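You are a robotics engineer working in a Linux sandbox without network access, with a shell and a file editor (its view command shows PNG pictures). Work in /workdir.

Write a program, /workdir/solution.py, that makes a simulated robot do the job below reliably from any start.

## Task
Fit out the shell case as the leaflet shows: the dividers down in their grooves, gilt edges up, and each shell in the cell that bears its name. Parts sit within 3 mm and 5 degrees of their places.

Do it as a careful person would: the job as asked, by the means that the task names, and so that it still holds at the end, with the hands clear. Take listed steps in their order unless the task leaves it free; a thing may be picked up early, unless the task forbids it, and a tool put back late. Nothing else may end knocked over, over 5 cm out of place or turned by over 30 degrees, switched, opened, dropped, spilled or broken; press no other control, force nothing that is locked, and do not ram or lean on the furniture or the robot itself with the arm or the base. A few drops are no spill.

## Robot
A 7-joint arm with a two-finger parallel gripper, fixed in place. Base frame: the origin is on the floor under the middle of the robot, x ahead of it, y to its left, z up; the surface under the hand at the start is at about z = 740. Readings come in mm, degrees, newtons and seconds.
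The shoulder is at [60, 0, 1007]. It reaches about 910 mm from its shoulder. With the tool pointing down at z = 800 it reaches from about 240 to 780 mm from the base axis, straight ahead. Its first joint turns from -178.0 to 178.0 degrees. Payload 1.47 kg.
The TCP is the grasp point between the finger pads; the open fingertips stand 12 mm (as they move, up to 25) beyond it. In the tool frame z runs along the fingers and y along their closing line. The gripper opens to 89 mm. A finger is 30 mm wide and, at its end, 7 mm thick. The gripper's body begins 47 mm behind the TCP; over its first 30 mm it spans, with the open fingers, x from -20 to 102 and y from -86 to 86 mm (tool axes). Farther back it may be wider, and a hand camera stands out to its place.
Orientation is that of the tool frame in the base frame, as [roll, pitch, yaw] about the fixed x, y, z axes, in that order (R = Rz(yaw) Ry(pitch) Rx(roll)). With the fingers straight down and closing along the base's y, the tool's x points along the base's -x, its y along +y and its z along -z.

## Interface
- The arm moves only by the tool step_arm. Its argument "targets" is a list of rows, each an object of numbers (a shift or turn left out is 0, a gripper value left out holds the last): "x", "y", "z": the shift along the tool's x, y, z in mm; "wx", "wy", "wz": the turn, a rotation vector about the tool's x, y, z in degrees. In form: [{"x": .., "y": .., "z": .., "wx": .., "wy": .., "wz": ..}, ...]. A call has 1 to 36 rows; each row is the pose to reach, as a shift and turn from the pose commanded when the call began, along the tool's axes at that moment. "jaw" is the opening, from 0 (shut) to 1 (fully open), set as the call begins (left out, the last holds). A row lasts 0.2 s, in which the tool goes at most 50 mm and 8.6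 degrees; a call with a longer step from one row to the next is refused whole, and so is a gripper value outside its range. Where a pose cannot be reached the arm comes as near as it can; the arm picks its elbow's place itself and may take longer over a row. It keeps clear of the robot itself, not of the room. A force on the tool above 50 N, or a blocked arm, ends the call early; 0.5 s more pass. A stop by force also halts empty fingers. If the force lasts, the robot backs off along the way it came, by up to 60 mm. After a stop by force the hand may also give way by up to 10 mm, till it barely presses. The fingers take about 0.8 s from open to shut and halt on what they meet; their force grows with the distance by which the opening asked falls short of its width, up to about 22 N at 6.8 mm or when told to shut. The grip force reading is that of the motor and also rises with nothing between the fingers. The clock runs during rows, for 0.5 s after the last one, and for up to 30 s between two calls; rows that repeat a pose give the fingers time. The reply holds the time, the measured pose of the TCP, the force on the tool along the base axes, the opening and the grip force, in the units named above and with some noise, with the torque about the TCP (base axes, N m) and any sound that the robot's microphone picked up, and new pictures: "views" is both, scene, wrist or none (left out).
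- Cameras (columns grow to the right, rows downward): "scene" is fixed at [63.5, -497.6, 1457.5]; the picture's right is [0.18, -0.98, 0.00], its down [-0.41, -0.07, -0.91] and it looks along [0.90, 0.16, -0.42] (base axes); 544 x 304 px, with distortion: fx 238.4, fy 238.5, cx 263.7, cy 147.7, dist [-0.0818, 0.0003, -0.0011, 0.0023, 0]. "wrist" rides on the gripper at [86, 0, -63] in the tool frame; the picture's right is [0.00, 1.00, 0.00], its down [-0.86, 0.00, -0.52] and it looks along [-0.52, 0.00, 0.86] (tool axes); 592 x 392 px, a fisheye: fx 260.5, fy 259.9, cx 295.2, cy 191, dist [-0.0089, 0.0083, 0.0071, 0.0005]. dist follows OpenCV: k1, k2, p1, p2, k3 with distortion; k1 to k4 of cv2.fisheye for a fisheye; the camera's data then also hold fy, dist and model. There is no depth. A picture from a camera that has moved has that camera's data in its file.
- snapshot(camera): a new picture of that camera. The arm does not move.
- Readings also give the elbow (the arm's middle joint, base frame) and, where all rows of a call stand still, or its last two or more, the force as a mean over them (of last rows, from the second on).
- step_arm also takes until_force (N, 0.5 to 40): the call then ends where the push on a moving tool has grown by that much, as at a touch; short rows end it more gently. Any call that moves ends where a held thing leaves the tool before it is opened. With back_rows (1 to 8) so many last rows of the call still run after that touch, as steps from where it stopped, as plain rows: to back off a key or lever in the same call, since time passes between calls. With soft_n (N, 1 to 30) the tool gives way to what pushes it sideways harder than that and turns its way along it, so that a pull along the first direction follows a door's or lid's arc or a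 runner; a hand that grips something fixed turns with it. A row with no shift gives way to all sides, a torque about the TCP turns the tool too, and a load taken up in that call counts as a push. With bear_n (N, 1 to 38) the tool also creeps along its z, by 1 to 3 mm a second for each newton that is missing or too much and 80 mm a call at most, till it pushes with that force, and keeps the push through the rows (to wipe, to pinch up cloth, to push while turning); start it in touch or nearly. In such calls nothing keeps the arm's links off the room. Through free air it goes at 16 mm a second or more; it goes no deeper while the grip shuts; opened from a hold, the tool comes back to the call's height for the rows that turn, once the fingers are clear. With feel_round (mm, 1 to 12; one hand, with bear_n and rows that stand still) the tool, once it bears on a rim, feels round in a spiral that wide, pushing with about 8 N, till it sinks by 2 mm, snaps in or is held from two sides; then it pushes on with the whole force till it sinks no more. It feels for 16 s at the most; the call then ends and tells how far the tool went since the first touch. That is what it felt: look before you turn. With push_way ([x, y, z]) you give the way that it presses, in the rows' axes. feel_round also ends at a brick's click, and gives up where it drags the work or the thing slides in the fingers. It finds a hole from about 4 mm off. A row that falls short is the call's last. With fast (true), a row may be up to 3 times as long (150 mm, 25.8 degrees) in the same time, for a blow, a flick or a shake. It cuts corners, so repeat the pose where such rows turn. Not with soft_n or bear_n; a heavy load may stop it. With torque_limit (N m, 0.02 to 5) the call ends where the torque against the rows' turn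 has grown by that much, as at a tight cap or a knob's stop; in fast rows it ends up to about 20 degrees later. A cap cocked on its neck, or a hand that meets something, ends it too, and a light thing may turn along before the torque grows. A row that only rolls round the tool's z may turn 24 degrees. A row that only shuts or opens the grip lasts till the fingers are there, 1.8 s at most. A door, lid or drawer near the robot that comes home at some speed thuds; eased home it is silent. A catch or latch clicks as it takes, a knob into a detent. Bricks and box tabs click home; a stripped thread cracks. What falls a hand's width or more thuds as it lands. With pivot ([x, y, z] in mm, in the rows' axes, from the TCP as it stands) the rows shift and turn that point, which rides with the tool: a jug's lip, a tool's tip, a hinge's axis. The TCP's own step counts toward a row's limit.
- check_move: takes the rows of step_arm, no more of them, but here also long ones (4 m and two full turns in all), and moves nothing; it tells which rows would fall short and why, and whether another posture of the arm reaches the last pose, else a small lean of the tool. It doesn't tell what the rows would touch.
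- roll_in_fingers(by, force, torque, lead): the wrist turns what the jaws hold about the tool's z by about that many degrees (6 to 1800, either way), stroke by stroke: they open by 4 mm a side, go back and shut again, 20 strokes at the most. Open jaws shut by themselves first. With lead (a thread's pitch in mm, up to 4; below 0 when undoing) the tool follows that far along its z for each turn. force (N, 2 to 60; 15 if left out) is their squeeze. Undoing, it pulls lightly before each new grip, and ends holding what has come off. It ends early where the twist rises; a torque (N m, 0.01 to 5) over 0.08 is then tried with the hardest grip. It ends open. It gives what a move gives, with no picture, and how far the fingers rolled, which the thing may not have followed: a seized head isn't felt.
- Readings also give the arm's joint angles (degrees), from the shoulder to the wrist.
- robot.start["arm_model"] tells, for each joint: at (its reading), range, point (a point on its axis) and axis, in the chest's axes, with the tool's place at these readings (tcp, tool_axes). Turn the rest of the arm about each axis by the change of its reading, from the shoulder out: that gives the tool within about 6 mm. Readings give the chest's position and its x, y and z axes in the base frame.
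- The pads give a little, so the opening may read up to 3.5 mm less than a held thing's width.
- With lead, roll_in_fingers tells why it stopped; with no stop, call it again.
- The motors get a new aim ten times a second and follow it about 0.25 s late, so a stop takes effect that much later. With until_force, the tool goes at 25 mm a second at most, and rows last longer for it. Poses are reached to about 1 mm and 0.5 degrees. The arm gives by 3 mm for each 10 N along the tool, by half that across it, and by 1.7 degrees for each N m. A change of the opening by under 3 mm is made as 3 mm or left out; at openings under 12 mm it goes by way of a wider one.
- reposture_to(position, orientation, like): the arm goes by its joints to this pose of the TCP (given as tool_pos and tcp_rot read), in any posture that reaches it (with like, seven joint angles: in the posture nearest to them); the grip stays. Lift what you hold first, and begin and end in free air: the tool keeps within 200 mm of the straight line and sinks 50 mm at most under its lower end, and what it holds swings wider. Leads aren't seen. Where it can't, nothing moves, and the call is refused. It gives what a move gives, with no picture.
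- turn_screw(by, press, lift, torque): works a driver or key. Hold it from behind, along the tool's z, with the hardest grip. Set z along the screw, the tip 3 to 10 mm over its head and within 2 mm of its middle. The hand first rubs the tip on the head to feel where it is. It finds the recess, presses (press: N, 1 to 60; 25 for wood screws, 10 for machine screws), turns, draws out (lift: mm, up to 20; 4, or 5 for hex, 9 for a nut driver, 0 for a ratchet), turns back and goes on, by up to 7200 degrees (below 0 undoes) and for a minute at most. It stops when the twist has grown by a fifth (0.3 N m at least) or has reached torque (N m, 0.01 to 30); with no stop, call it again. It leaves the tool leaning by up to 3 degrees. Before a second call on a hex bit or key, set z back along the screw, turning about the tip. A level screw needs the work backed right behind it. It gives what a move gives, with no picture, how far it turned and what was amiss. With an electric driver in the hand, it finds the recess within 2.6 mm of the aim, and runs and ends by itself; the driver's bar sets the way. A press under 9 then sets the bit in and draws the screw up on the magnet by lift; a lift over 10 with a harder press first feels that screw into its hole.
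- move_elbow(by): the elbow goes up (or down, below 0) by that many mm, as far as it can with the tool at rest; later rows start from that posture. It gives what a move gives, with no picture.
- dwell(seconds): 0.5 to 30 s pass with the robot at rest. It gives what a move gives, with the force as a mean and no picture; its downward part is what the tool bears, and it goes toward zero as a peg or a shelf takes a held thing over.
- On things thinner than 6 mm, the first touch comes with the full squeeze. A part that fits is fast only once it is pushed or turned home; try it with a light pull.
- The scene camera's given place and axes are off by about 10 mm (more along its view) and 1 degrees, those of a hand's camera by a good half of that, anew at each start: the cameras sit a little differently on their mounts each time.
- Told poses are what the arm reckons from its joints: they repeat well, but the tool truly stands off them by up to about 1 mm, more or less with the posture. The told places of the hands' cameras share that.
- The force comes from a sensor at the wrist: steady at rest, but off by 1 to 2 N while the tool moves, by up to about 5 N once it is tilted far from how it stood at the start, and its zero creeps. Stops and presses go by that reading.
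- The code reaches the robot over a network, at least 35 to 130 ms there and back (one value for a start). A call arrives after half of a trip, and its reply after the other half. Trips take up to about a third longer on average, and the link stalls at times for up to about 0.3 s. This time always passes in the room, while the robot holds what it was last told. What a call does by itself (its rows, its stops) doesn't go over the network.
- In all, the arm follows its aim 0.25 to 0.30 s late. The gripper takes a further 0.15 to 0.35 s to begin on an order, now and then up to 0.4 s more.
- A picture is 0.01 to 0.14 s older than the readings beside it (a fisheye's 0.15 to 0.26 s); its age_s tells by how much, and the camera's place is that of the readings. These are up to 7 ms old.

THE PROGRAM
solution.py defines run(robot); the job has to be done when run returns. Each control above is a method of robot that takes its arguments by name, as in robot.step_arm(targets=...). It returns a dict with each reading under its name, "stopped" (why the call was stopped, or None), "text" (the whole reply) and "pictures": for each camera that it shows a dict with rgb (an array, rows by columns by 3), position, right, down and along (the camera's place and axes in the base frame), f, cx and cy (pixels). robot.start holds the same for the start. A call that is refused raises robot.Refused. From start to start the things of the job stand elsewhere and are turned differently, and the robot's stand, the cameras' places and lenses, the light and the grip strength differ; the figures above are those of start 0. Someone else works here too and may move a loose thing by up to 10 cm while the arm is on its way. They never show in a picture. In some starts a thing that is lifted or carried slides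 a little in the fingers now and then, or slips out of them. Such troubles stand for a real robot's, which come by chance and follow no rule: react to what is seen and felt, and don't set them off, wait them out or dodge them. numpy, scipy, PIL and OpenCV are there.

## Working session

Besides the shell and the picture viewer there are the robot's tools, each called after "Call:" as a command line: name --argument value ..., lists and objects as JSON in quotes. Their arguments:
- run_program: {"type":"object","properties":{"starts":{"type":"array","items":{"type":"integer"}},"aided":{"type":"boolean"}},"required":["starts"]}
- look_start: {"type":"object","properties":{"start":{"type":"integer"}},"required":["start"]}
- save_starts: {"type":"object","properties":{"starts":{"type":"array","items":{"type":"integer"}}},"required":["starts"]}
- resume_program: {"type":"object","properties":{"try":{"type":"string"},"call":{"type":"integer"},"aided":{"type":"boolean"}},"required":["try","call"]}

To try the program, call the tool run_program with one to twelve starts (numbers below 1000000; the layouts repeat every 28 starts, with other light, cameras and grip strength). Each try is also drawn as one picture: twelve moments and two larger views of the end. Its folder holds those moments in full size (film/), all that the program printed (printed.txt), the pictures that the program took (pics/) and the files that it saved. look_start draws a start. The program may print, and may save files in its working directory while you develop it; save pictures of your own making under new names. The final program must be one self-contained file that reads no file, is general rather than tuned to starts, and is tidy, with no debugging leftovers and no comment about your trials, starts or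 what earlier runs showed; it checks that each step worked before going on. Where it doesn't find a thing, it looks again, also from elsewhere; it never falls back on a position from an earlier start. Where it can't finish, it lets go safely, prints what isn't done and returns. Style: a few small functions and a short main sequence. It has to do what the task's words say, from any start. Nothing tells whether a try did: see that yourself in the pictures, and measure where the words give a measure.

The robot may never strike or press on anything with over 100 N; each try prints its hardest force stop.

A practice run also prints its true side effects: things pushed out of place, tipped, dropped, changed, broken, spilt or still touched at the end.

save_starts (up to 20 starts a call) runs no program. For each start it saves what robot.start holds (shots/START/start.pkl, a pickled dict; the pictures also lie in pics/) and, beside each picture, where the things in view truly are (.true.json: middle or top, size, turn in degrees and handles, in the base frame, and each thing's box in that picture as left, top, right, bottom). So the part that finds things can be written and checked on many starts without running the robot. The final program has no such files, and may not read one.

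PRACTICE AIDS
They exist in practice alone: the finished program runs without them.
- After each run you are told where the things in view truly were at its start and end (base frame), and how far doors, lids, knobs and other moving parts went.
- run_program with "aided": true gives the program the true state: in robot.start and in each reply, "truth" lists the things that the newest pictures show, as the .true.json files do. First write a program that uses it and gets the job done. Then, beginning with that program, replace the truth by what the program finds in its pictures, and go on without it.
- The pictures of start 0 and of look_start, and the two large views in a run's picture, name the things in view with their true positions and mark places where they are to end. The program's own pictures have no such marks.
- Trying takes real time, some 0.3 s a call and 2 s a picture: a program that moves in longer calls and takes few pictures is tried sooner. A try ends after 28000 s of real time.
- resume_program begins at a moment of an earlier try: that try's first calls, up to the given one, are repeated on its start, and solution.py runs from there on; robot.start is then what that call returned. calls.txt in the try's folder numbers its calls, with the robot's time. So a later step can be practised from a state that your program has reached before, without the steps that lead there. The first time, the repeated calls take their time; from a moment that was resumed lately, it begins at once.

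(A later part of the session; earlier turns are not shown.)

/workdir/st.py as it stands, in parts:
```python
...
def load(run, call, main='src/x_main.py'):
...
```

```bash
cd /workdir && cat src/g_fallen.py src/h_place.py src/x_main.py src/dev.py
```

```text
# ---------------------------------------------------------------- shells that have slipped out

def cover_grips(bench, shell, cover, top):
    """Ways to grip what covers these points up to this height: cost, gap, least gap, tool pose.

    The deeper the upright fingers get and the more room they have, the less it costs.
    """
    middle, obstacles = cover.mean(axis=0), surroundings(bench, shell)
    floor = FLOOR if in_case(bench.case, middle) else TABLE
    levels = ((floor + 1, 0), (TABLE + 16.5, 3), (RIM - 6.5, 6), (RIM + 2.5, 10))
    for turn, ahead in itertools.product(range(-90, 90, 10), (0, -7, 7)):
        frame = moved(pose_of(*middle[:2], 0, aligned(bench.case, azimuth(middle))[3] + turn), ahead)
        spots = to_local(frame, cover)
        spots = spots[np.abs(spots[:, 0]) < 15.5]
        right, left = (spots[side > side.max() - 1.5] for side in (-spots[:, 1], spots[:, 1]))
        width = left[:, 1].max() - right[:, 1].min()
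        askew = max(left[:, 0].min() - right[:, 0].max(), right[:, 0].min() - left[:, 0].max(), 0)
        fair = 30 * askew / max(width, 1) + 0.1 * width + 0.3 * abs(ahead)
        for level, high in (item for item in levels if item[0] < top - 3):
            for room, aside, tight in ((12, 0, 0), (7, 0, 1), (7, 2, 2), (7, -2, 2), (3, 0, 3),
                                       (3, 2, 5), (3, -2, 5), (0, 0, 6), (-3, 0, 9)):
                tool = moved(frame, 0, left[:, 1].max() - width / 2 + aside, level + tip_length(width))
                gaps = list(itertools.takewhile(lambda gap: clearance(tool, gap, obstacles) > 0.5,
                                                np.arange(min(width + room, FULL_GAP), 0, -6)))
                if gaps and gaps[-1] < max(width - 14, 6):
                    tool = reachable_turn(bench, tool, gaps[0])
                    if tool is not None:
                        yield fair + high + tight, gaps[0], gaps[-1], tool
                    break


def reachable_turn(bench, tool, gap):
    """The tool pose, or its twin with the fingers swapped, if the arm can come down on it."""
    twins = sorted(map(unwound, (tool, compose(tool, pose_of(0, 0, 0, 180)))),
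                   key=lambda twin: abs(twin[3] - azimuth(twin)))
    return next((twin for twin in twins
                 if bench.allows(twin, gap) and bench.allows(twin + 50 * UP, gap)), None)


def lift_out(bench, shell, gap, least, tool):
    """Grip the shell from this tool pose, and lay it on a bare place of the table."""
    arm = bench.arm
    goals = (reachable_turn(bench, pose_of(*spot[:2], TABLE + tip_length(gap), tool[3]), gap)
             for spot in free_spots(bench, shell, tool))
    goal = next((goal for goal in goals if goal is not None), None)
    if goal is None:
        raise Trouble(f"there is no bare place for the {shell.name}")
    arm.open_to(gap)
    bench.travel(np.r_[tool[:2], RIM + 30 + tip_length(gap), tool[3:]], CRUISE)
    for last in (False, True):
        if arm.slide(tool, 1.5, until_force=4):
            arm.slide(arm.aim + 0.7 * UP)
        bench.taken_at = arm.aim
        arm.open_to(least)
        dbg('  snatch', shell.name, 'tips', round(tool[2] - tip_length(gap) - FLOOR), 'short', round(arm.pose[2] - tool[2], 1), 'gap', round(gap), 'least', round(least), 'got', arm.gap, arm.holding, arm.force)
        if last or not arm.holding or arm.pose[2] < tool[2] + 6:
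            break
        arm.open_to(min(arm.gap + 6, gap))
    if not arm.holding:
        arm.open_to(min(arm.gap + 4, gap))
        withdraw(arm)
        return
    bench.in_hand, hanging = shell, arm.pose[2] - FLOOR
    arm.go(arm.aim + 12 * UP, 3, until_force=5)
    arm.go(arm.aim + 33 * UP, 8)
    bench.travel(np.r_[goal[:2], TABLE + hanging + 15, goal[3:]], arm.aim[2])
    set_down(bench, goal, pose_of(*goal[:2], TABLE))


def rake(bench, shell, cover):
    """Push the shell toward the middle of its cell, with the back of a finger that starts at a wall."""
    arm, spots = bench.arm, to_local(bench.case, cover)[:, :2]
    middle, half = cell_middle(bench.case, cover.mean(axis=0)), CELL / 2 - 3
    off = (spots.min(axis=0) + spots.max(axis=0)) / 2 - middle
    depth = RIM - FLOOR - min(shell.height - 12, 8)
    lean = np.degrees(np.arcsin((depth + 3) / FULL_GAP))
    for axis in np.argsort(-np.abs(off)):
        out = np.eye(2)[axis] * np.sign(off[axis])
        spot = np.where(out, out * (half - 1.2), np.clip(off, 17 - half, half - 17)) + middle
        finger = compose(bench.case, pose_of(*spot, -depth, bearing(out) - 90, 0, lean))
        start = compose(finger, pose_of(0, FULL_GAP / 2, tip_length(FULL_GAP)))
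        start = reachable_turn(bench, start, FULL_GAP)
        if start is None or abs(off[axis]) < 1.5:
            continue
        bench.travel(start + 32 * UP, CRUISE)
        arm.slide(start, 1.5, until_force=6)
        height = arm.pose[2] - start[2]
        room = half[axis] - abs(off[axis]) - np.ptp(spots[:, axis]) / 2
        way = min(abs(off[axis]), 20) + (0.5 if height > 1 else max(room - 8, 0))
        dbg('  rake', shell.name, axis, off, 'room', round(room, 1), 'h', round(height, 1), 'way', round(way, 1))
        path = np.linspace(arm.aim, arm.aim - pose_of(*way * heading(finger[3] + 90), 0), 12)
        arm.follow(path, **{"bear_n": 4} if height > 1 else {"until_force": 3})
        withdraw(arm)
        off[axis] = 0


def finger_at(finger, gap):
    """The tool pose that has the end of its right pad at this pose."""
    return compose(finger, pose_of(0, gap / 2, tip_length(gap)))


def pries(bench, shell, cover):
    """Ways to set a finger down beside the shell, the other one beyond the opposite wall.

    Each is the room beside the shell, the gap, the tool pose, and the foot of that wall.
    """
    middle, obstacles = cell_middle(bench.case, cover.mean(axis=0)), surroundings(bench, shell)
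    for turn in range(0, 360, 90):
        frame = compose(bench.case, pose_of(*middle, FLOOR - RIM, turn))
        spots, half = to_local(frame, cover), np.roll(CELL, turn // 90) / 2 - 3
        edge = spots[spots[:, 1] < spots[:, 1].min() + 4].mean(axis=0)[0]
        along, room = np.clip(edge, 16.5 - half[0], half[0] - 16.5), spots[:, 1].min() + half[1]
        for lean, gap in itertools.product((0, 6, 12, 19), range(50, 90, 3)):
            back = 15 + 29 * np.tan(np.radians(lean))
            finger = moved(frame, along, max(back, room - 4) - half[1]) + pose_of(0, 0, 0, 0, 0, lean)
            tools = [finger_at(moved(finger, 0, y), gap) for y in (0, 2 * half[1] - np.ptp(spots[:, 1]) - max(back, room - 4))]
            if (np.ptp(spots[:, 1]) + back < 2 * half[1] and to_local(frame, tools[0][:3])[1] + gap / 2 > half[1] + 6
                    and all(clearance(tool, gap, obstacles) > 0.5 for tool in tools)):
                tool = reachable_turn(bench, tools[0], gap)
                if tool is not None:
                    yield room - back, gap, tool, moved(frame, along, half[1])
                    break


def pry_up(bench, shell, gap, tool, wall):
    """Push the shell against the wall and raise its near edge, till both fingers get at its faces."""
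    arm, way = bench.arm, pose_of(*heading(wall[3] + 90), 0)
    arm.open_to(gap)
    bench.travel(tool + 32 * UP, CRUISE)
    rest = arm.force
    for _ in range(4):
        arm.slide(np.r_[arm.aim[:2], tool[2] - 2, tool[3:]], 1.5, until_force=4)
        dbg('  down', round(arm.pose[2] - tool[2], 1), arm.force - rest)
        if arm.pose[2] < tool[2] + 1.5:
            break
        start = arm.aim
        arm.follow(np.linspace(start, start + 6 * way, 7), bear_n=3)
        arm.slide(start + 2 * UP)
    arm.slide(arm.aim + 0.5 * UP)
    arm.slide(arm.aim + 25 * way, 1, until_force=2.5)
    dbg('  push', to_local(wall, arm.pose[:3]) - [0, gap / 2, 0], arm.force - rest, arm.gap); PEEK(arm, shell, 'pushed')
    top = np.r_[arm.aim[:2], RIM + 2 + tip_length(shell.height), tool[3], 0, 0]
    for part in (0.5, 1):
        arm.follow(np.linspace(arm.aim, arm.aim + part * (np.r_[arm.aim[:2], top[2:]] - arm.aim), 19)[1:], bear_n=3, push_way=(way[:3] @ tool_axes(arm.aim)).tolist())
        dbg('  lift', to_local(wall, arm.pose[:3]) - [0, gap / 2, 0], arm.force - rest, arm.gap, arm.reply['stopped']); PEEK(arm, shell, 'lifted')
    goal = arm.aim - (to_local(wall, arm.aim[:3])[1] + shell.height / 2) * way
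    for pose, width in zip(np.linspace(arm.aim, goal, 5)[1:], np.linspace(gap, shell.height, 5)[1:]):
        arm.open_to(width, pose)
        PEEK(arm, shell, 'closing')
    arm.open_to(0)
    dbg('  pried', arm.gap, arm.holding, arm.force - rest)


def fish_out(bench, shell, lie, cover, tries):
    """Take one step toward getting the shell away from the case: grip it, or rake it free."""
    top = FLOOR + shell.height if lie != "askew" or tries % 4 else np.inf
    ways = sorted(cover_grips(bench, shell, cover, top), key=lambda way: way[0])
    if in_case(bench.case, cover.mean(axis=0)) and (tries % 2 or not ways):
        rake(bench, shell, cover)
    elif ways:
        lift_out(bench, shell, *ways[tries // 4 % len(ways)][1:])
    else:
        raise Trouble(f"there is no way to take hold of the {shell.name}")


def hinged(axis, pitch, gap, back=0.0):
    """The tool pose that leans by the pitch and has its pads, near their tips, on the axis."""
    return compose(axis + pose_of(0, 0, 0, 0, pitch), pose_of(-back, 0, tip_length(gap) - 7))


def fits(bench, shell, tools, gap):
    """Whether the hand can take these poses on the table, and rise from them."""
    obstacles = surroundings(bench, shell)
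    return all(bench.allows(tool, gap) and bench.allows(tool + 60 * UP, gap)
               and clearance(tool, gap, obstacles) > 0.5 for tool in tools)


def rim_grip(bench, shell, pose):
    """For a shell on its back: the grip by its rim that leans back, and the tool pose; or None.

    The shell is to stand on the edge behind the fingers, which had best be a broad one.
    """
    def broad(grip):
        spots = to_local(grip.middle, shell.outline)
        return np.ptp(spots[spots[:, 0] < spots[:, 0].min() + 1, 1])

    grips = [Grip(shell, turn, 0) for turn in range(0, 360, 18)]
    grips = [grip for grip in grips if not grip.skew and grip.square]
    for grip in grips:
        axis = unwound(compose(pose + (shell.height - 2) * UP, grip.middle))
        tool = hinged(axis, -33, grip.width)
        if broad(grip) > 0.7 * max(map(broad, grips)) and fits(bench, shell, [tool], grip.span + 14):
            return grip, tool
    return None


def wall_stand(bench, shell, grip):
    """Where the held shell can stand on edge, its back to the case's wall: the axis of the grip."""
    height = TABLE - to_local(grip.middle, shell.outline)[:, 0].min()
    stands = []
    for turn, along in itertools.product(range(0, 360, 90), (0, 35, -35, 65, -65)):
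        facing = np.r_[bench.case[:2], height, bench.case[3] + turn, 0, 0]
        stands.append(unwound(moved(facing, -OUTSIDE[turn % 180 // 90] - shell.height + 2, along)))
    for axis in sorted(stands, key=lambda axis: distance(axis, bench.shells[shell])):
        tools = [hinged(axis, pitch, grip.width, 8) for pitch in (-15, 20, 55)]
        tools += [hinged(moved(axis, -50), pitch, grip.width) for pitch in (-15, 55)]
        if fits(bench, shell, tools, grip.width + 8) and all(
                distance(moved(axis, -back), pose) > 55 for back in (0, 50)
                for other, pose in bench.shells.items()
                if other is not shell and not in_case(bench.case, pose[:3])):
            return axis
    raise Trouble(f"there is no room to turn the {shell.name} over")


def turn_over(bench, shell, grip, tool):
    """Turn the shell over in two quarter turns; between them it stands on edge against the case."""
    arm = bench.arm
    find_case(bench)
    axis, back = wall_stand(bench, shell, grip), max(24 - shell.height, 0)
    arm.open_to(grip.span + 14)
    bench.travel(tool + 40 * UP, CRUISE)
    if arm.feel_down(tool, 0) > 2:
        raise Trouble(f"the fingers came down on something by the {shell.name}")
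    close_on(bench, grip.width - 9, f"the {shell.name}")
    bench.in_hand, width = shell, arm.gap
    stand = hinged(axis, 55, width)
    bench.travel(moved(stand, -8, up=15), CRUISE)
    arm.feel_down(moved(stand, -8), 4, 2.5)
    dbg('  stand', arm.pose - moved(stand, -8), arm.gap)
    stand[2] = arm.pose[2] + 1
    arm.go(moved(stand, -8))
    arm.slide(moved(stand, 2), 1, until_force=2)
    dbg('  wall', relative(stand * [1, 1, 1, 1, 0, 0], arm.pose)[:3], arm.force)
    axis = axis + np.r_[(arm.pose - hinged(axis, 55, width))[:3], 0, 0, 0] - 0.7 * UP
    bench.leave(np.r_[axis[:2], TABLE, axis[3:]])
    arm.open_to(width + 3, hinged(axis, 55, width))
    PEEK(arm, shell, 'opened')
    arm.follow([hinged(axis, pitch, width, back * (55 - pitch) / 70) for pitch in np.linspace(55, -15, 11)[1:]])
    PEEK(arm, shell, 'swung')
    close_on(bench, grip.width - 9, f"the {shell.name}")
    bench.in_hand = shell
    axis = moved(axis, -50)
    arm.go(moved(arm.aim, -8, up=8))
    arm.go(hinged(axis + 15 * UP, 55, width, back))
    PEEK(arm, shell, 'turned')
    set_down(bench, hinged(axis - 8 * UP, 55, width, back), np.r_[moved(axis, -8)[:2], TABLE, axis[3:]])


def roll_over(bench, shell, cover):
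    """Roll a shell that lies on its side by a sixth of a turn, always the same way. False if stuck."""
    arm, middle = bench.arm, cover.mean(axis=0)
    axis = aligned(pose_of(*middle, bearing(np.linalg.svd(cover - middle, False)[2][0])), bench.roll_axis)
    spots = to_local(axis, cover)
    flanks = spots[np.abs(spots[:, 0]) < 15, 1]
    width, bench.roll_axis = np.ptp(flanks), axis[3]
    axis = moved(np.r_[axis[:2], TABLE + width / 2, axis[3:]], left=flanks.min() + width / 2)
    for turn in sorted((0, 180), key=lambda turn: abs(wrap(axis[3] + turn - azimuth(axis)))):
        start, end = (unwound(compose(axis + pose_of(0, 0, 0, 0, 0, roll), pose_of(0, 0, 0, turn)))
                      for roll in (-22, 35))
        beyond = (width / 2 - (width / 2 + 10) * np.sin(np.radians(22))) / np.cos(np.radians(22))
        start, end = (compose(pose, (tip_length(width) - beyond) * UP) for pose in (start, end))
        if fits(bench, shell, [start + 2 * UP, end + 6 * UP], width + 6):
            arm.open_to(width + 6)
            bench.travel(compose(start, 35 * UP), CRUISE)
            arm.go(compose(start, 3 * UP), 8)
            ground = arm.feel_down(compose(start, 3 * UP) - 3 * UP, 3, 2)
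            arm.go(start + ground * UP + 0.3 * UP)
            close_on(bench, 0, f"the {shell.name}")
            bench.in_hand = shell
            dbg('  roll', shell.name, 'w', round(width, 1), 'got', arm.gap, 'ground', round(ground, 1))
            arm.go(arm.aim + 8 * UP, 4)
            arm.go(end + 9 * UP)
            arm.feel_down(end, 3, 2)
            bench.leave(pose_of(*axis[:2], TABLE))
            arm.open_to(arm.gap + 6, arm.aim + 2.5 * UP)
            arm.go(compose(arm.aim, 25 * UP), 8)
            withdraw(arm)
            return True
    return False


def right_shell(bench, shell, lie, pose, cover):
    """Take one step toward having a fallen shell on the table lie the right way up."""
    if lie == "back" and rim_grip(bench, shell, pose):
        turn_over(bench, shell, *rim_grip(bench, shell, pose))
    elif lie == "back":
        return restage(bench, shell, pose, rim_grip)
    elif not roll_over(bench, shell, cover):
        return restage(bench, shell, pose, lambda *_: True)
    return True


# ---------------------------------------------------------------- each shell to its place

def survey(bench):
    """Look over the table from all stations, and note where each of the shells shows best."""
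    views = [bench.look_from(pose) for pose in STATIONS]

    def spot(shell):
        return best_of(spot_shell(view, shell, bench.case, list(bench.shells.values())) for view in views)

    for shell in sorted(SHELLS, key=lambda shell: -spot(shell)[0]):
        bench.shells[shell] = spot(shell)[1]


def hiding_places(bench, shell):
    """Where to look for the shell: its last place, then the likeliest nearby, then all over."""
    tried = [pose for other, pose in bench.shells.items() if other is not shell]
    form = shell.upset() if shell in bench.fallen else shell
    yield bench.shells[shell]
    views = [bench.look_down(bench.shells[shell], 260), find_case(bench)]
    for count in range(5):
        if count == 2:
            views += [bench.look_from(pose) for pose in STATIONS]
        score, spot = best_of(spot_shell(view, form, bench.case, tried) for view in views)
        dbg('  spot', shell.name, round(score, 2), spot[:2])
        if score > 0.12 or count >= 2:
            tried.append(spot)
            yield spot
        if count == 3:
            tried = []


def lies_upright(bench, view, shell, seen):
    least = 0.6 if shell not in bench.fallen else 0.85 if shell.rolls else 0.72
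    if seen.score < 0.15 or seen.share < least or not 0.92 < seen.size < 1.055:
        return False
    if shell.name != "olive":
        return True
    back = speckles(view, shell, seen.pose)
    first = bench.backs.setdefault(shell, back)
    return cv2.matchTemplate(back, first[3:-3, 5:-5], cv2.TM_CCOEFF_NORMED).max() > 0.5


def view_shell(bench, shell):
    """Look straight down on the shell's place; gives how it lies, its pose, and what it covers."""
    view = bench.look_down(bench.shells[shell], 170)
    if in_case(bench.case, bench.shells[shell][:3]) and not sees_case(bench, view):
        find_case(bench)
        view = bench.look_down(bench.shells[shell], 170)
    near = bench.shells[shell]
    near = pose_of(*near[:2], FLOOR if in_case(bench.case, near[:3]) else TABLE)
    seen = measure_shell(view, shell, near, bench.case)
    dbg(' see', shell.name, np.round(seen[:3], 2).tolist(), seen.pose[:4])
    if lies_upright(bench, view, shell, seen):
        return "upright", seen.pose, to_world(seen.pose, shell.outline)
    if shell not in bench.fallen and not in_case(bench.case, near[:3]):
        return None, seen.pose if seen.score > 0.08 else near, None
    if not shell.rolls:
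        seen = measure_shell(view, shell.upset(), near, bench.case)
        dbg(' back', shell.name, np.round(seen[:3], 2).tolist(), seen.pose[:4])
        if seen.score > 0.15 and seen.share > 0.7 and 0.95 < seen.size < 1.06:
            return "back", seen.pose, to_world(seen.pose, shell.outline)
    cover = silhouette(bench, view, shell.upset(), near)
    dbg(' cover', shell.name, len(cover), len(cover) and cover.mean(axis=0))
    if not 250 < len(cover) < 3200:
        return None, near, None
    return "askew", np.r_[cover.mean(axis=0)[:2], seen.pose[2:]], cover


def locate_shell(bench, shell):
    """Find and measure the shell; gives how it lies, its pose, and the points that it covers."""
    bench.arm.open_to(FULL_GAP)
    last = bench.shells[shell]
    for place in hiding_places(bench, shell):
        for _ in range(3):
            bench.shells[shell] = place
            lie, place, cover = view_shell(bench, shell)
            if distance(place, bench.shells[shell]) < 10:
                break
        bench.shells[shell] = place if lie else last
        if lie:
            bench.fallen |= {shell} if lie != "upright" else set()
            return lie, place, cover
    bench.fallen.add(shell)
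    raise Trouble(f"the {shell.name} is not to be seen")


def place_shell(bench, shell):
    """Move the shell until it is seen in its place. True if it was there already."""
    draws = tries = 0
    for moves in range(30):
        lie, pose, cover = locate_shell(bench, shell)
        place, upright = shell_place(bench.case, shell), lie == "upright"
        shift, twist = distance(pose, place), abs(wrap(pose[3] - place[3]))
        t = truth(bench.arm, shell.name); dbg('LIE', shell.name, lie, t and (t['tilt'], t['centre']))
        if upright and in_case(bench.case, pose[:3]): dbg('OFF', shell.name, relative(place, pose)[:2], round(wrap(pose[3] - place[3]), 1))
        if upright and shift < 2.1 + 0.08 * draws and twist < 3 + 0.2 * draws:
            return moves == 0
        if upright and shift < 25 and (shell.wide or twist < 40):
            lay = {"whelk": -2.3, "cowrie": 0 if twist > 3.5 else LAY}.get(shell.name, LAY)
            draw_shell(bench, shell, pose, shell_place(bench.case, shell, lay), draws // 3)
            draws = min(draws + 1, 6)
        elif upright and (grip := direct_grip(bench, shell, pose)):
            take_shell(bench, shell, pose, grip)
            lay_in_cell(bench, shell, grip)
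        elif in_case(bench.case, pose[:3]) or not (
                restage(bench, shell, pose, direct_grip) if upright
                else right_shell(bench, shell, lie, pose, cover)):
            fish_out(bench, shell, lie, cover, tries)
            tries += 1
    raise Trouble(f"the {shell.name} does not stay in its place")


# ---------------------------------------------------------------- the job

def attempt(bench, step, *arguments, tries=3):
    """Run a step, anew after any trouble. Gives its result; raises the last trouble."""
    for left in reversed(range(tries)):
        try:
            return step(bench, *arguments)
        except (Trouble, bench.arm.robot.Refused) as trouble:
            dbg('TROUBLE', trouble)
            let_go(bench)
            if not left:
                raise Trouble(trouble) from None


def lay_out_shells(bench):
    """Go through the shells until a whole round moves none of them. Gives what is still amiss."""
    survey(bench)
    source = np.mean(list(bench.shells.values()), axis=0)
    order = sorted(SHELLS, key=lambda shell: -distance(shell_place(bench.case, shell), source))
    for _ in range(5):
        dbg('ROUND')
        settled, amiss = True, []
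        for shell in order:
            try:
                settled &= attempt(bench, place_shell, shell, tries=2)
            except Trouble as trouble:
                amiss.append(f"the {shell.name} is not in its place ({trouble})")
        if settled:
            return amiss
        for kind, groove in GROOVES[2:]:
            attempt(bench, pressed_home, kind, groove)
    return amiss + ["the shells that were moved last are not checked again"]


def run(robot):
    bench = Bench(robot)
    try:
        attempt(bench, get_bearings)
        for index in range(len(GROOVES)):
            attempt(bench, fit_divider, index, tries=6)
        bench.divided = True
        amiss = lay_out_shells(bench)
    except Trouble as trouble:
        amiss = [f"the case is not fitted out ({trouble})"]
    bench.arm.slide(np.r_[bench.arm.aim[:2], max(bench.arm.aim[2], CRUISE), bench.arm.aim[3:]])
    print("Not done: " + "; ".join(amiss) if amiss else "The case is fitted out.")

# ---- development hooks
import pickle, traceback
LOG = []
np.set_printoptions(precision=1, suppress=True, linewidth=200)
DBG = open('dbg.txt', 'w')
SPY = []
def dbg(*a): print(SPY[0].n, *a, file=DBG, flush=True)
def truth(arm, name):
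    return next((q for q in arm.reply.get('truth') or [] if name in q['name']), None)
PEEKING = False
def PEEK(arm, shell, what):
    if PEEKING:
        arm.follow([arm.aim] * 2, views='wrist'); t = truth(arm, shell.name); dbg('  peek', what, t and (t['centre'], t['tilt']), arm.gap)
DROP = globals().get('DROP', lambda *a: None)
def TRUE_DIV(bench, kind, body):
    T = [q for _, r in LOG[-7:] for q in r.get('truth') or [] if kind + ' divider' in q['name']]
    if T:
        t = min(T, key=lambda q: np.linalg.norm(body[:3] - q['centre']) + abs(wrap(body[3] - q['yaw'], 180)))
        dbg('   true', t['centre'], t['yaw'], t['tilt'], t['foot_top_z'], 'err', to_local(pose_of(*t['centre'], t['yaw']), body[:3]), round(wrap(body[3] - t['yaw'], 180), 1))
KNOWN={'stopped','text','t','tool_pos','tcp_rot','force','ft_torque','finger_gap','grip_force','joint angles','elbow','chest position','chest axes','pictures','truth','mean force',"joints allow a turn about the tool's z of",'arm_model'}
class Spy:
    def __init__(s, robot):
        s._r = robot; s.start = robot.start; s.Refused = robot.Refused; s.n = 0; s.out = open('calls_log.txt', 'w')
        LOG.append(('start', robot.start)); SPY[:] = [s]
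    def __getattr__(s, name):
        f = getattr(s._r, name)
        def g(**kw):
            import sys
            fr = sys._getframe(1).f_locals
            r = f(**kw); s.n += 1
            st = [x.name for x in traceback.extract_stack()[:-1] if x.name not in ('follow', 'g', 'go', 'slide', '<genexpr>')]
            st = st[len(st) - st[::-1].index('run'):] if 'run' in st else st
            if 'tool_pos' in r:
                print(s.n, r['t'], '>'.join(st[-3:]), np.round(measured_pose(r), 1).tolist(), 'e', (np.round(measured_pose(r) - fr['poses'][-1], 1)[:4].tolist() if 'poses' in fr else ''), 'F', r['force'], r['ft_torque'], 'g', r['finger_gap'], r['grip_force'], 'j', [round(j) for j in r['joint angles']], {k: v for k, v in kw.items() if k not in ('targets', 'views')}, (r['stopped'] or '')[:60], [(k[:40], str(v)[:90]) for k, v in r.items() if k not in KNOWN and not k.startswith('stopped')] or '', file=s.out, flush=True)
            if 'held thing left' in (r.get('stopped') or ''): dbg('LOST', r['t'], '>'.join(st[-3:]), measured_pose(r), 'gap', r['finger_gap'])
            for q in r.get('truth') or []:
                key = (q['name'], q['tilt'] // 6)
                if q['tilt'] > 5 and ('shell' in q['name'] or 'divider' in q['name'] or 'star' in q['name']) and 'leaflet' not in q['name'] and key not in TILTS: TILTS.add(key); dbg('TILT', q['name'], q['centre'], q['yaw'], q['tilt'])
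            if BENCH: STATES[s.n] = state_of(BENCH[0])
            if r.get('pictures'): LOG.append(((s.n, st), dict(r, mount=fr['self'].mount.copy())))
            return r
        return g
BENCH, STATES, TILTS, BACKS = [], {}, set(), {}
_told = told_mount
def told_mount(reply): return np.zeros(6) if 'STATE' in globals() else _told(reply)
_init = Bench.__init__
def _bench_init(self, robot):
    _init(self, robot); BENCH[:] = [self]
    if 'STATE' in globals():
        for k, v in STATE.items():
            if k == 'shells': self.shells = {q: np.array(v[q.name]) for q in SHELLS if q.name in v}
            elif k == 'backs': self.backs = {q: np.float32(v[q.name]) for q in SHELLS if q.name in v}
            elif k == 'fallen': self.fallen = {q for q in SHELLS if q.name in v}
            elif k == 'in_hand': self.in_hand = next((q for q in SHELLS if q.name == v), None)
            elif k == 'standing': self.standing = [(np.array(p), np.array(h)) for p, h in v]
            elif k == 'mount': setattr(self.arm, k, np.array(v))
            else: setattr(self, k, np.array(v) if isinstance(v, list) else v)
        self.arm.aim = self.arm.pose
Bench.__init__ = _bench_init
def state_of(b):
    L = lambda v: np.round(v, 3).tolist() if isinstance(v, (np.ndarray, np.floating)) else v
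    d = {k: L(v) for k, v in vars(b).items() if k not in ('arm', 'shells', 'fallen', 'in_hand', 'backs', 'standing')}
    return dict(d, standing=[(L(p), L(h)) for p, h in b.standing], backs={q.name: BACKS.setdefault(id(v), np.round(v, 2).tolist()) for q, v in b.backs.items()}, fallen=[q.name for q in b.fallen], in_hand=b.in_hand and b.in_hand.name, mount=L(b.arm.mount), shells={q.name: L(v) for q, v in b.shells.items()})
_run = run
def run(robot):
    try:
        _run(Spy(robot))
    finally:
        pickle.dump(LOG, open('log.pkl', 'wb')); pickle.dump(STATES, open('states.pkl', 'wb'))
```

```bash
cd /workdir && ./build.sh src/x_main.py && cat runs/052_start339/dbg.txt | tail -60; cat cl.py; cat res.py; cat lib.py; cat st.py
```

```text
79   lower () 1.0 [-0.1, 1.0, 0.4] [-0.15, -0.03, 0.01]
95 pressed -0.2
120 held [-0.4  0.2 -0.   0.   0.   0. ] 5.9
124   lower () 0.9 [0.5, 0.7, 0.9] [-0.07, 0.07, 0.06]
138 pressed -0.4
164 held [-0.   0.  -0.   0.1 -0.   0. ] 5.9
168   lower () 0.2 [-0.2, -0.1, 0.4] [0.01, -0.07, 0.02]
180 pressed -0.4
204 held [ 0.   0.5  0.  -0.1 -0.   0. ] 5.9
207   lower () 34.7 [-0.3, 0.4, 0.0] [-0.01, -0.02, 0.0]
209   lower [0.  0.6 0.  0. ] 34.5 [-0.1, 0.9, 0.1] [0.06, -0.01, -0.13]
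211   lower [-0.  -0.6 -0.  -0. ] 34.6 [-0.1, 2.3, 0.3] [0.11, 0.0, -0.09]
213   lower [0.7 0.  0.  0. ] 34.5 [-0.3, 0.5, -0.1] [0.06, -0.03, -0.09]
215   lower [-0.7 -0.  -0.  -0. ] 34.2 [-0.7, 1.4, -0.8] [0.04, -0.08, -0.14]
217   lower [0.  0.4 0.  0.3] 33.8 [-0.6, 1.0, -0.8] [0.01, 0.02, -0.12]
219   lower [-0.  -0.4 -0.  -0.3] 34.0 [-1.1, 1.0, 0.0] [0.05, -0.04, -0.12]
221   lower [ 0.   0.4  0.  -0.3] 31.8 [-0.8, 0.1, 0.1] [0.02, 0.07, -0.04]
223   lower [-0.  -0.4 -0.   0.3] 32.1 [-0.7, 1.1, -0.6] [0.06, 0.02, -0.15]
225   lower [0.  1.3 0.  0. ] 32.3 [-0.5, -0.8, -0.5] [0.1, -0.02, -0.02]
227   lower [-0.  -1.3 -0.  -0. ] 32.4 [-0.3, 2.2, -1.5] [0.22, -0.06, -0.07]
229   lower [1.5 0.  0.  0. ] 30.5 [-2.8, 0.6, 1.0] [0.08, 0.02, -0.01]
231   lower [-1.5 -0.  -0.  -0. ] 31.9 [0.6, -0.2, -0.9] [0.1, -0.13, -0.01]
233   lower [2.5 0.  0.  0. ] 26.4 [-1.4, 0.9, -1.5] [0.02, 0.14, 0.01]
235   lower [-2.5 -0.  -0.  -0. ] 27.3 [0.8, -0.6, -1.1] [0.04, -0.07, -0.02]
235 TROUBLE the divider does not go into its groove
237 LOST 368.5 attempt>let_go>travel [670.9 320.2 849.5  -5.7   4.7  -0.1] gap 0.0
269   stray 11.8 [622.  264.6 742.9   0.5   0.3  93.4]
275   across -0.2 52 [0.1 0.  0.4]
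277   got 27.9 [-0.4 -0.8  3.3]
283   put down 2.6 27.9 [ 0.3 -0.2  0.8]
310   stray 10.21 [251.1  74.  770.2  21.3  12.7  75.5]
315   across 0.4 53 [-0.1 -0.1  0.4]
317   got 27.9 [-0.4 -0.4  0.5]
322   put down 9.4 27.9 [-0.7 -0.1  1.2]
344   stray 6.34 [384.5 109.7 776.7  18.4  -0.   80.6]
352   pinched 6.4 [-0.4  0.6  3. ]
357   put down 18.1 6.4 [ 0.2  0.  -0.2]
380   stray 9.71 [430.   15.9 777.4  18.5  -0.2  79.5]
385   across 0.3 53 [ 0.3 -0.2  0.3]
387   got 27.9 [ 0.3 -0.1  0.3]
392   put down 6.6 27.9 [-0.2 -0.4  1.2]
414   stray 6.49 [385.3 109.3 777.1  19.   -0.1  81.5]
422   pinched 5.9 [0.5 1.6 2.2]
427   put down 9.0 5.9 [ 0.1 -0.5  0.1]
453   stray 9.9 [456.1  37.5 776.6  20.8   0.1 -80.8]
458   across -0.2 53 [ 0.2 -0.6  0.5]
460   got 27.5 [ 0.3 -0.4  0.4]
465   put down 6.7 27.5 [-0.1 -0.5  0.7]
467 TROUBLE the short divider cannot be stood up again
493   stray 10.01 [394.1 -23.2 777.  169.2  -0.   81.8]
500 TROUBLE the fingers did not get the short divider
526   stray 8.53 [387.9 -69.8 742.3   0.8   0.  -90.1]
532   shoved 1 0 0 741.5 [-80.2  -1.2   0.5  -0.2  -0.    0.1] [ 0.1 -0.3 -0.1]
557   stray 10.24 [317.7 -71.4 742.9   0.9   0.3 -86. ]
563   shoved 1 0 0 741.5 [-79.8  -1.8  -0.2   0.    0.1   0. ] [ 0.3 -0.8 -0.8]
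588 TROUBLE the arm stopped on its way: None
593 TROUBLE the arm stopped on its way: None
625   stray 7.56 [247.1 -75.3 743.3 181.8   0.2  80.7]
632   shoved 1 0 0 741.5 [-80.2  -2.    0.1  -0.1  -0.1   0. ] [ 0.  -0.7 -0.6]
647 TROUBLE the arm stopped on its way: None
import sys,re
run,a,b=sys.argv[1],int(sys.argv[2]),int(sys.argv[3])
for l in open(f'runs/{run}/calls_log.txt'):
    n=int(l.split()[0])
    if a<=n<=b:
        l=re.sub(r'(\w+>)+(\w+>\w+)',r'\2',l.strip()); l=l.replace(', ',' ').replace('stopped in row','st').replace("{}","").replace('until_force','uf')
        if len(sys.argv)<5: l=re.sub(r' j \[[^\]]*\]','',l)
        print(l[:200])
# res.py main run_dir call : like resume.sh, adding the olive's first sighting where the state lacks it
import sys,pickle,re,subprocess
from lib import *
main,d,call=sys.argv[1],sys.argv[2],int(sys.argv[3])
st=dict(pickle.load(open(f'runs/{d}/states.pkl','rb'))[call])
if not st.get('backs'):
    run,s=d[:3],int(d.split('start')[1]); L=RL(run,s); sh=SHELLS[-1]
    for l in open(f'runs/{d}/dbg.txt'):
        if re.match(r'(\d+)  see olive',l):
            k=int(l.split()[0]); v=VV(L[k][1]); near=pose_of(*[float(x) for x in re.findall(r'\[([^\]]*)\]',l)[-1].split()][:3])
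            st['backs']={'olive':np.round(speckles(v,sh,measure_shell(v,sh,near,np.array(st['case'])).pose).astype(float),2).tolist()}; break
for a in sys.argv[4:]: exec(a)
subprocess.run(['./build.sh',main]); open('solution.py','a').write(f'STATE = {st}\n')
import glob
for f in sorted(glob.glob('src/[a-w]_*.py')): exec(compile(open(f).read(),f,'exec'))
from ds import *
np.set_printoptions(precision=2,suppress=True,linewidth=200)
Z=np.zeros(6)
def tpose(r,name,z=None):
    t=[q for q in r['truth'] if name in q['name']][0]
    return pose_of(*t['centre'][:2],t['centre'][2] if z is None else z,t['yaw'])
def dbg(*a): print(*a)
def RL(run,s):
    L=log(s,run); return {t[0]:(t[1],r) for t,r in L if t!='start'}
def VV(r): return View(r,r['mount'])
def draw(v,pts,col=(255,0,0),im=None,k=2):
    if im is None: im=cv2.resize(np.clip(v.rgb,0,255).astype(np.uint8),None,fx=k,fy=k,interpolation=cv2.INTER_CUBIC)
    for p in v.project(np.array(pts)): cv2.circle(im,(int(round((p[0]+.5)*k-.5)),int(round((p[1]+.5)*k-.5))),1,col,-1)
    return im
import pickle, numpy as np, sys
def load(run, call, main='src/x_main.py'):
    import glob
    src=''.join(open(f).read() for f in sorted(glob.glob('src/[a-w]_*.py')))+open(main).read()
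    G={}; exec(compile(src,'sol','exec'),G); G['dbg']=lambda *a: print(*a); G['PEEK']=lambda *a:None
    st=pickle.load(open(f'runs/{run}/states.pkl','rb'))[call]
    b=G['Bench'].__new__(G['Bench']); b.fallen=set(); b.in_hand=None
    for k,v in st.items():
        if k=='shells': b.shells={q:np.array(v[q.name]) for q in G['SHELLS'] if q.name in v}
        elif k=='standing': b.standing=[(np.array(p),np.array(h)) for p,h in v]
        elif k in('fallen','in_hand','mount'): pass
        else: setattr(b,k,np.array(v) if isinstance(v,list) else v)
    G['S']={q.name.split()[0]:q for q in G['SHELLS']}
    return G,b
np.set_printoptions(precision=1, suppress=True, linewidth=200)
```

```bash
cd /workdir && python cl.py runs/052_start339 330 375 | cut -c1-230
```

```text
Traceback (most recent call last):
  File "/workdir/cl.py", line 3, in <module>
    for l in open(f'runs/{run}/calls_log.txt'):
             ~~~~^^^^^^^^^^^^^^^^^^^^^^^^^^^^^
FileNotFoundError: [Errno 2] No such file or directory: 'runs/runs/052_start339/calls_log.txt'
```

```bash
cd /workdir && python cl.py 052_start339 344 362; python cl.py 052_start339 414 432; python cl.py 052_start339 580 650 | grep -v look | head -40
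```

```text
344 565.8 look_from>look [326.8 121.2 909.5 168.4 5.1 -0.1] e [0.1 0.7 -0.1 -0.1] F [-0.3 0.1 0.9] [-0.01 -0.08 0.02] g 88.9 0.0 
345 576.5 raise_divider>open_to [326.8 121.2 909.5 168.4 5.1 -0.1] e [0.1 0.7 -0.1 -0.1] F [-0.3 0.2 0.7] [-0.03 -0.07 0.01] g 51.9 0.1 {'jaw': 0.5842696629213483}
346 581.1 raise_divider>travel [380.8 84.5 882.5 53.1 0.9 36.9] e [0.5 -0.2 0.3 0.0] F [-0.3 0.9 1.0] [-0.16 -0.13 0.06] g 51.9 0.1 
347 582.9 raise_divider>travel [396.8 74.0 873.9 18.5 -0.3 47.8] e [0.4 0.1 -0.1 0.1] F [-0.1 1.5 1.7] [-0.33 -0.07 0.05] g 51.9 0.0 
348 583.9 raise_divider>travel [395.8 74.5 822.4 18.6 -0.3 47.9] e [-0.6 0.6 -0.2 0.2] F [-0.4 1.2 1.5] [-0.28 -0.1 0.02] g 51.9 0.1 
349 587.5 regain_divider>raise_divider [385.7 106.0 792.8 18.6 -0.3 47.8] e [-0.1 0.4 0.3 0.2] F [0.1 1.1 1.8] [-0.3 -0.08 0.05] g 51.9 0.0 {'uf': 5}
350 589.5 raise_divider>open_to [386.5 103.9 792.3 18.2 -0.1 47.8] e [0.7 -1.7 -0.2 -0.2] F [0.4 -1.3 1.0] [-0.44 -0.07 0.03] g 16.7 1.5 {'jaw': 0.1797752808988764}
351 590.9 regain_divider>raise_divider [386.6 104.6 800.3 18.3 -0.1 47.8] e [0.8 -1.0 -0.2 -0.1] F [1.3 -0.7 0.3] [-0.38 -0.09 0.0] g 16.5 1.0 
352 592.3 close_on>open_to [386.0 106.1 800.7 18.4 0.1 48.0] e [0.2 0.5 0.2 -0.0] F [-0.4 0.6 3.0] [-0.15 -0.13 0.02] g 6.4 27.9 {'jaw': 0.0}
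353 594.9 raise_divider>lay_on_case [385.3 105.2 814.7 18.3 -0.0 47.9] e [-0.5 -0.4 -0.8 -0.1] F [-0.1 1.5 1.3] [-0.31 -0.08 0.06] g 6.4 27.4 
354 595.7 lay_on_case>travel [386.2 105.3 843.9 18.4 -0.0 47.9] e [0.4 -0.3 -0.1 -0.0] F [-0.2 1.3 1.0] [-0.26 -0.07 0.02] g 6.4 27.4 
355 597.7 lay_on_case>travel [426.9 20.9 844.2 19.0 0.1 0.1] e [0.6 -0.3 0.2 -0.2] F [-0.1 0.1 0.4] [-0.02 -0.02 0.01] g 6.4 27.5 
356 598.6 lay_on_case>travel [425.9 21.4 828.0 19.0 -0.0 0.2] e [-0.4 0.2 -1.0 -0.2] F [-0.1 -0.3 -0.2] [0.04 -0.03 0.02] g 6.4 26.5 
357 600.1 lay_on_case>feel_down [426.8 21.4 822.1 19.1 0.5 0.2] e [0.5 0.2 13.1 -0.1] F [0.2 0.0 -0.2] [0.01 0.01 0.01] g 6.4 27.2 {'uf': 4} st 5: the force on the tool changed by as much a
358 601.5 lay_on_case>open_to [426.4 21.7 821.8 19.1 -0.0 -0.1] e [0.2 0.5 -0.3 -0.1] F [0.2 -0.3 0.5] [0.04 0.01 0.01] g 16.1 0.0 {'jaw': 0.1842696629213483}
359 602.9 raise_divider>lay_on_case [426.4 21.7 857.4 19.1 -0.0 -0.1] e [0.2 0.5 0.3 -0.1] F [-0.3 0.2 0.5] [-0.02 -0.05 0.0] g 16.1 0.1 
360 604.9 regain_divider>open_to [426.6 21.6 857.3 19.1 -0.0 -0.1] e [0.4 0.4 0.2 -0.1] F [-0.2 0.2 0.6] [-0.02 -0.03 0.0] g 88.9 0.1 {'jaw': 1.0}
361 606.7 look_from>travel [377.5 12.6 886.3 2.6 25.1 -0.1] e [0.5 -0.8 -0.3 0.2] F [0.7 -0.8 0.7] [0.12 0.09 0.07] g 88.9 0.0 
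362 607.7 look_from>look [377.7 12.7 886.3 2.6 25.2 -0.1] e [0.6 -0.5 -0.2 0.1] F [0.2 -0.6 0.2] [0.08 0.02 0.05] g 88.9 0.1 
414 704.0 look_from>look [326.3 120.6 909.5 168.6 4.9 -0.1] e [-0.3 -0.1 -0.2 0.0] F [-0.5 0.0 0.5] [0.01 -0.09 0.0] g 88.9 0.1 
415 717.1 raise_divider>open_to [326.3 120.6 909.5 168.6 4.9 -0.1] e [-0.3 -0.1 -0.2 0.0] F [-0.4 -0.1 0.4] [0.01 -0.08 -0.01] g 51.7 0.0 {'jaw': 0.5842696629213483}
416 721.8 raise_divider>travel [381.8 84.6 882.2 53.7 1.1 36.8] e [0.6 0.1 -0.0 0.1] F [-0.2 0.8 0.6] [-0.14 -0.08 0.06] g 51.7 0.0 
417 723.5 raise_divider>travel [397.8 73.0 874.3 19.0 0.0 47.9] e [0.2 -0.6 0.3 -0.0] F [0.0 1.5 1.1] [-0.27 -0.06 0.06] g 51.7 0.2 
418 724.5 raise_divider>travel [397.9 73.1 823.1 19.2 -0.0 48.0] e [0.3 -0.5 0.5 0.2] F [-0.5 1.0 1.4] [-0.25 -0.12 0.0] g 51.7 0.0 
419 728.3 regain_divider>raise_divider [386.6 104.9 792.8 19.2 -0.0 47.9] e [-0.1 -0.3 0.3 0.2] F [-0.1 1.1 1.2] [-0.23 -0.06 0.03] g 51.7 0.0 {'uf': 5}
420 729.7 raise_divider>open_to [386.6 104.8 792.8 19.2 -0.0 47.9] e [-0.1 -0.4 0.3 0.2] F [0.2 1.2 1.1] [-0.25 -0.04 0.06] g 15.6 0.1 {'jaw': 0.1797752808988764}
421 731.1 regain_divider>raise_divider [386.9 104.6 800.6 19.1 -0.0 47.9] e [0.2 -0.6 0.1 0.1] F [0.4 1.3 0.9] [-0.24 -0.01 0.08] g 15.6 0.2 
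422 732.9 close_on>open_to [386.9 104.7 800.9 19.2 -0.0 48.0] e [0.2 -0.5 0.4 0.2] F [0.5 1.6 2.2] [-0.17 0.02 0.1] g 5.9 27.2 {'jaw': 0.0}
423 735.6 raise_divider>lay_on_case [387.0 104.6 815.5 19.1 -0.0 47.9] e [0.3 -0.6 0.0 0.1] F [0.4 1.5 0.4] [-0.22 0.01 0.09] g 5.9 27.4 
424 736.4 lay_on_case>travel [387.2 105.0 844.8 19.1 -0.0 47.9] e [0.5 -0.2 0.8 0.1] F [0.5 1.0 1.3] [-0.25 -0.02 0.09] g 5.9 26.9 
425 738.4 lay_on_case>travel [461.9 23.5 844.2 19.0 0.2 -0.0] e [-0.3 -0.3 0.2 -0.2] F [0.0 0.2 -0.1] [-0.02 -0.02 0.0] g 5.9 27.2 
426 739.2 lay_on_case>travel [462.6 23.3 829.0 18.9 0.2 0.1] e [0.4 -0.5 0.0 -0.3] F [0.4 -0.2 -0.2] [0.04 0.04 0.0] g 5.9 27.3 
427 741.3 lay_on_case>feel_down [462.0 23.4 813.0 19.4 -0.0 -0.3] e [-0.2 -0.4 4.0 0.2] F [0.1 -0.5 0.1] [0.1 0.0 0.01] g 5.9 26.9 {'uf': 4} st 7: the force on the tool changed by as much a
428 742.7 lay_on_case>open_to [462.0 23.3 813.0 19.4 -0.0 -0.3] e [-0.2 -0.5 0.0 0.2] F [0.0 -0.7 0.0] [0.11 -0.02 0.01] g 16.1 0.1 {'jaw': 0.17865168539325843}
429 744.1 raise_divider>lay_on_case [462.3 23.1 848.3 19.4 0.1 -0.3] e [0.1 -0.7 0.3 0.2] F [0.4 -0.5 0.0] [0.08 0.04 -0.01] g 16.1 0.1 
430 746.1 regain_divider>open_to [462.4 23.1 848.2 19.4 -0.0 -0.3] e [0.2 -0.7 0.2 0.2] F [0.0 -0.4 0.0] [0.07 -0.02 0.0] g 88.9 0.0 {'jaw': 1.0}
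431 746.9 look_from>travel [462.5 23.2 850.3 19.4 0.1 -0.3] e [0.3 -0.6 0.3 0.2] F [0.3 -0.3 0.1] [0.05 0.03 0.01] g 88.9 0.1 
432 747.9 look_from>travel [419.4 19.8 858.5 14.8 6.3 -0.1] e [-0.6 -0.3 -0.6 -0.2] F [0.1 -0.6 0.1] [0.09 -0.01 0.01] g 88.9 0.0 
589 1055.1 let_go>withdraw [237.4 -16.6 901.9 110.3 11.7 0.0] e [0.1 -0.1 0.1 -0.1] F [-0.1 -0.5 -0.1] [0.08 -0.03 -0.01] g 88.4 0.1 
590 1056.1 fit_divider>open_to [237.4 -16.6 901.9 110.3 11.7 0.0] e [0.1 -0.1 0.1 -0.1] F [-0.3 -0.6 -0.1] [0.1 -0.05 -0.01] g 88.4 0.1 {'jaw': 1.0}
594 1061.5 let_go>withdraw [326.1 58.7 888.8 26.6 14.5 -0.1] e [0.1 0.0 0.0 0.1] F [0.0 -1.3 -0.3] [0.19 -0.02 0.06] g 88.4 0.0 
595 1062.5 fit_divider>open_to [326.1 58.7 888.8 26.6 14.5 -0.1] e [0.1 0.0 0.0 0.1] F [-0.2 -1.0 -0.3] [0.15 -0.04 0.05] g 88.4 0.2 {'jaw': 1.0}
601 1071.8 regain_divider>open_to [321.0 66.3 887.0 14.0 14.9 -0.2] e [-0.3 -0.2 0.1 -0.2] F [-0.2 -1.2 -0.5] [0.19 -0.05 0.06] g 88.4 0.0 {'jaw': 1.0}
606 1076.4 locate_divider>open_to [328.6 -18.7 897.4 -3.7 14.7 0.1] e [0.2 -0.1 0.4 0.2] F [-0.1 -1.0 -0.2] [0.14 -0.03 0.04] g 88.4 0.1 {'jaw': 1.0}
626 1116.7 shove_divider>open_to [269.1 77.0 910.1 162.5 5.0 0.0] e [0.2 0.3 0.5 -0.0] F [-0.2 -0.6 -0.3] [0.08 -0.04 -0.01] g 0.0 22.7 {'jaw': 0.0}
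627 1121.3 shove_divider>travel [371.5 -64.9 852.9 9.1 0.2 0.2] e [0.1 -0.6 0.1 -0.3] F [-0.4 -0.8 -0.9] [0.13 -0.06 0.01] g 0.0 22.3 
628 1122.1 shove_divider>travel [376.2 -71.7 850.4 1.7 -0.3 0.3] e [-0.4 -0.4 0.4 -0.1] F [-0.2 -0.9 -0.7] [0.13 -0.04 0.0] g 0.0 22.2 
629 1122.9 shove_divider>travel [375.9 -71.3 810.5 1.7 -0.5 0.3] e [-0.7 0.0 -0.6 -0.1] F [-0.2 -0.7 0.0] [0.11 -0.01 0.02] g 0.0 21.8 
630 1126.3 shove_divider>feel_down [375.9 -71.4 771.2 1.8 -0.1 -0.0] e [-0.7 -0.1 0.1 0.0] F [-0.1 -0.8 -0.5] [0.13 -0.01 0.0] g 0.0 22.4 {'uf': 3.0}
631 1127.7 shove_divider>feel_down [376.7 -71.6 766.5 1.7 -0.1 0.0] e [0.1 -0.3 0.4 -0.1] F [0.0 -1.0 -0.4] [0.16 -0.01 0.02] g 0.0 22.7 {'uf': 3.0}
632 1131.5 regain_divider>shove_divider [296.4 -73.3 766.2 1.7 -0.1 0.0] e [-0.2 0.5 0.1 -0.1] F [0.0 -0.7 -0.6] [0.11 0.0 -0.01] g 0.0 22.1 {'uf': 6}
633 1132.3 regain_divider>shove_divider [299.5 -73.7 765.9 1.8 -0.1 0.0] e [-0.1 -0.0 -0.2 0.0] F [0.4 -0.5 -0.2] [0.07 0.05 0.01] g 0.0 22.9 
634 1133.7 shove_divider>withdraw [299.4 -73.5 814.7 1.8 -0.0 0.0] e [-0.2 0.2 0.7 0.0] F [-0.5 -0.9 -0.5] [0.14 -0.09 0.0] g 0.0 22.6 
635 1135.7 regain_divider>open_to [299.5 -73.6 814.7 1.8 -0.1 0.0] e [-0.1 0.1 0.7 0.0] F [-0.3 -0.7 -0.3] [0.12 -0.05 0.0] g 88.9 0.0 {'jaw': 1.0}
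639 1139.8 locate_divider>open_to [328.6 -17.9 897.3 -4.1 14.9 0.2] e [0.2 0.2 0.4 -0.1] F [0.3 -1.3 -0.4] [0.19 0.02 0.05] g 88.9 0.1 {'jaw': 1.0}
648 1156.0 let_go>withdraw [127.4 -114.0 893.8 -159.8 28.0 -0.1] e [0.3 -0.2 0.1 0.1] F [-0.3 -0.2 -0.4] [0.03 -0.03 0.0] g 88.9 0.0 
649 1156.8  [127.4 -114.0 893.7 -159.8 28.1 -0.1] e [0.3 -0.2 0.0 0.1] F [-0.3 -0.5 -0.5] [0.06 -0.01 -0.02] g 88.9 0.2 
```

```bash
cd /workdir && python cl.py 052_start339 270 288; python - <<'E'
from st import *
G,b=load('052_start339',286)
print(b.case,b.left_at,b.stood)
E
```

```text
270 439.5 carry_divider>open_to [610.4 323.3 909.1 177.5 4.9 0.0] e [-0.2 0.3 -0.5 -0.2] F [-0.1 -0.4 0.3] [0.04 -0.03 0.0] g 52.8 0.0 {'jaw': 0.5877335235443634}
271 444.1 carry_divider>travel [620.4 272.6 857.1 23.7 0.6 0.1] e [-0.1 0.4 -0.7 0.1] F [-0.4 -0.1 0.5] [0.0 -0.06 0.01] g 52.8 0.1 
272 445.3 carry_divider>travel [622.0 264.2 849.8 0.3 -0.1 0.0] e [0.0 -0.4 -0.2 -0.2] F [-0.1 -0.3 0.3] [0.03 -0.02 0.0] g 52.8 0.1 
273 446.3 carry_divider>travel [622.5 264.9 803.2 0.5 -0.0 -0.0] e [0.5 0.3 0.6 0.0] F [0.2 -0.1 0.4] [0.03 0.02 0.0] g 52.8 0.1 
274 450.1 carry_divider>feel_down [622.0 264.5 767.8 0.5 -0.0 -0.0] e [0.0 -0.1 0.2 0.0] F [-0.3 0.0 0.5] [0.01 -0.04 0.01] g 52.8 0.0 {'uf': 3.0}
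275 451.5 carry_divider>feel_down [622.1 264.5 762.4 0.5 -0.1 -0.0] e [0.1 -0.1 -0.2 0.0] F [0.1 0.0 0.4] [0.01 0.01 0.02] g 52.8 0.1 {'uf': 3.0}
276 452.3 regain_divider>carry_divider [622.1 264.5 762.6 0.5 -0.0 -0.0] e [0.1 -0.1 0.0 0.0] F [0.2 0.0 0.6] [0.01 0.01 0.02] g 52.8 0.1 
277 453.9 close_on>open_to [623.0 264.5 764.9 0.5 0.1 -0.0] e [1.0 -0.1 2.3 0.0] F [-0.4 -0.8 3.3] [0.03 0.03 0.02] g 27.9 28.4 {'jaw': 0.0}
278 457.2 carry_divider>lay_on_case [622.1 264.6 778.1 0.5 0.1 -0.0] e [0.1 -0.0 0.5 0.0] F [0.2 0.1 -0.1] [-0.02 0.0 0.0] g 27.9 28.1 
279 458.3 lay_on_case>travel [622.3 264.8 844.7 0.5 0.1 -0.0] e [0.3 0.2 0.7 0.0] F [-0.4 -0.6 0.3] [0.09 -0.08 0.01] g 27.9 28.0 
280 460.9 lay_on_case>travel [314.3 91.1 843.8 19.3 -0.3 -0.1] e [-0.2 -0.4 -0.2 0.1] F [0.1 0.1 0.3] [-0.01 -0.01 0.01] g 27.9 27.8 
281 461.7 lay_on_case>travel [314.1 90.8 822.5 19.3 -0.3 -0.1] e [-0.4 -0.7 0.8 0.1] F [-0.5 -0.1 0.1] [0.03 -0.1 0.01] g 27.9 27.8 
282 463.7 lay_on_case>feel_down [314.7 90.7 802.0 19.3 -0.3 -0.1] e [0.2 -0.8 0.3 0.1] F [0.1 -0.4 0.1] [0.07 -0.02 0.0] g 27.9 28.1 {'uf': 4}
283 465.0 lay_on_case>feel_down [315.3 91.7 799.3 19.3 -0.2 -0.1] e [0.8 0.2 12.6 0.1] F [0.3 -0.2 0.8] [0.04 -0.01 0.01] g 27.9 27.7 {'uf': 4} st 4: the force on the tool changed by as much a
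284 466.4 lay_on_case>open_to [315.3 91.7 799.3 19.3 -0.2 -0.1] e [0.8 0.2 0.0 0.1] F [0.2 -0.3 0.4] [0.04 0.03 0.01] g 38.1 0.0 {'jaw': 0.4258426966292135}
285 467.8 carry_divider>lay_on_case [314.7 91.2 834.3 19.3 -0.1 -0.1] e [0.2 -0.3 0.0 0.1] F [-0.3 0.0 0.3] [-0.01 -0.06 0.0] g 38.1 0.0 
286 469.6 regain_divider>open_to [314.7 91.3 834.2 19.3 -0.2 -0.1] e [0.2 -0.2 -0.1 0.1] F [-0.1 -0.1 0.4] [0.01 -0.02 0.0] g 88.9 0.0 {'jaw': 1.0}
287 470.4 look_from>travel [315.2 91.1 850.4 19.3 -0.1 -0.1] e [0.7 -0.4 0.4 0.1] F [-0.4 -0.2 0.2] [0.04 -0.06 -0.01] g 88.9 0.0 
288 471.4 look_from>travel [334.5 85.6 861.8 29.5 3.8 -0.0] e [-0.2 -0.4 0.1 0.2] F [-0.3 -0.1 0.5] [0.01 -0.05 0.0] g 88.9 0.1 
[388.   72.8 774.   94.2   0.    0. ] [314.4  91.4 777.  379.2   0.   90. ] [314.4  91.4 802.  379.2   0.    0. ]
```

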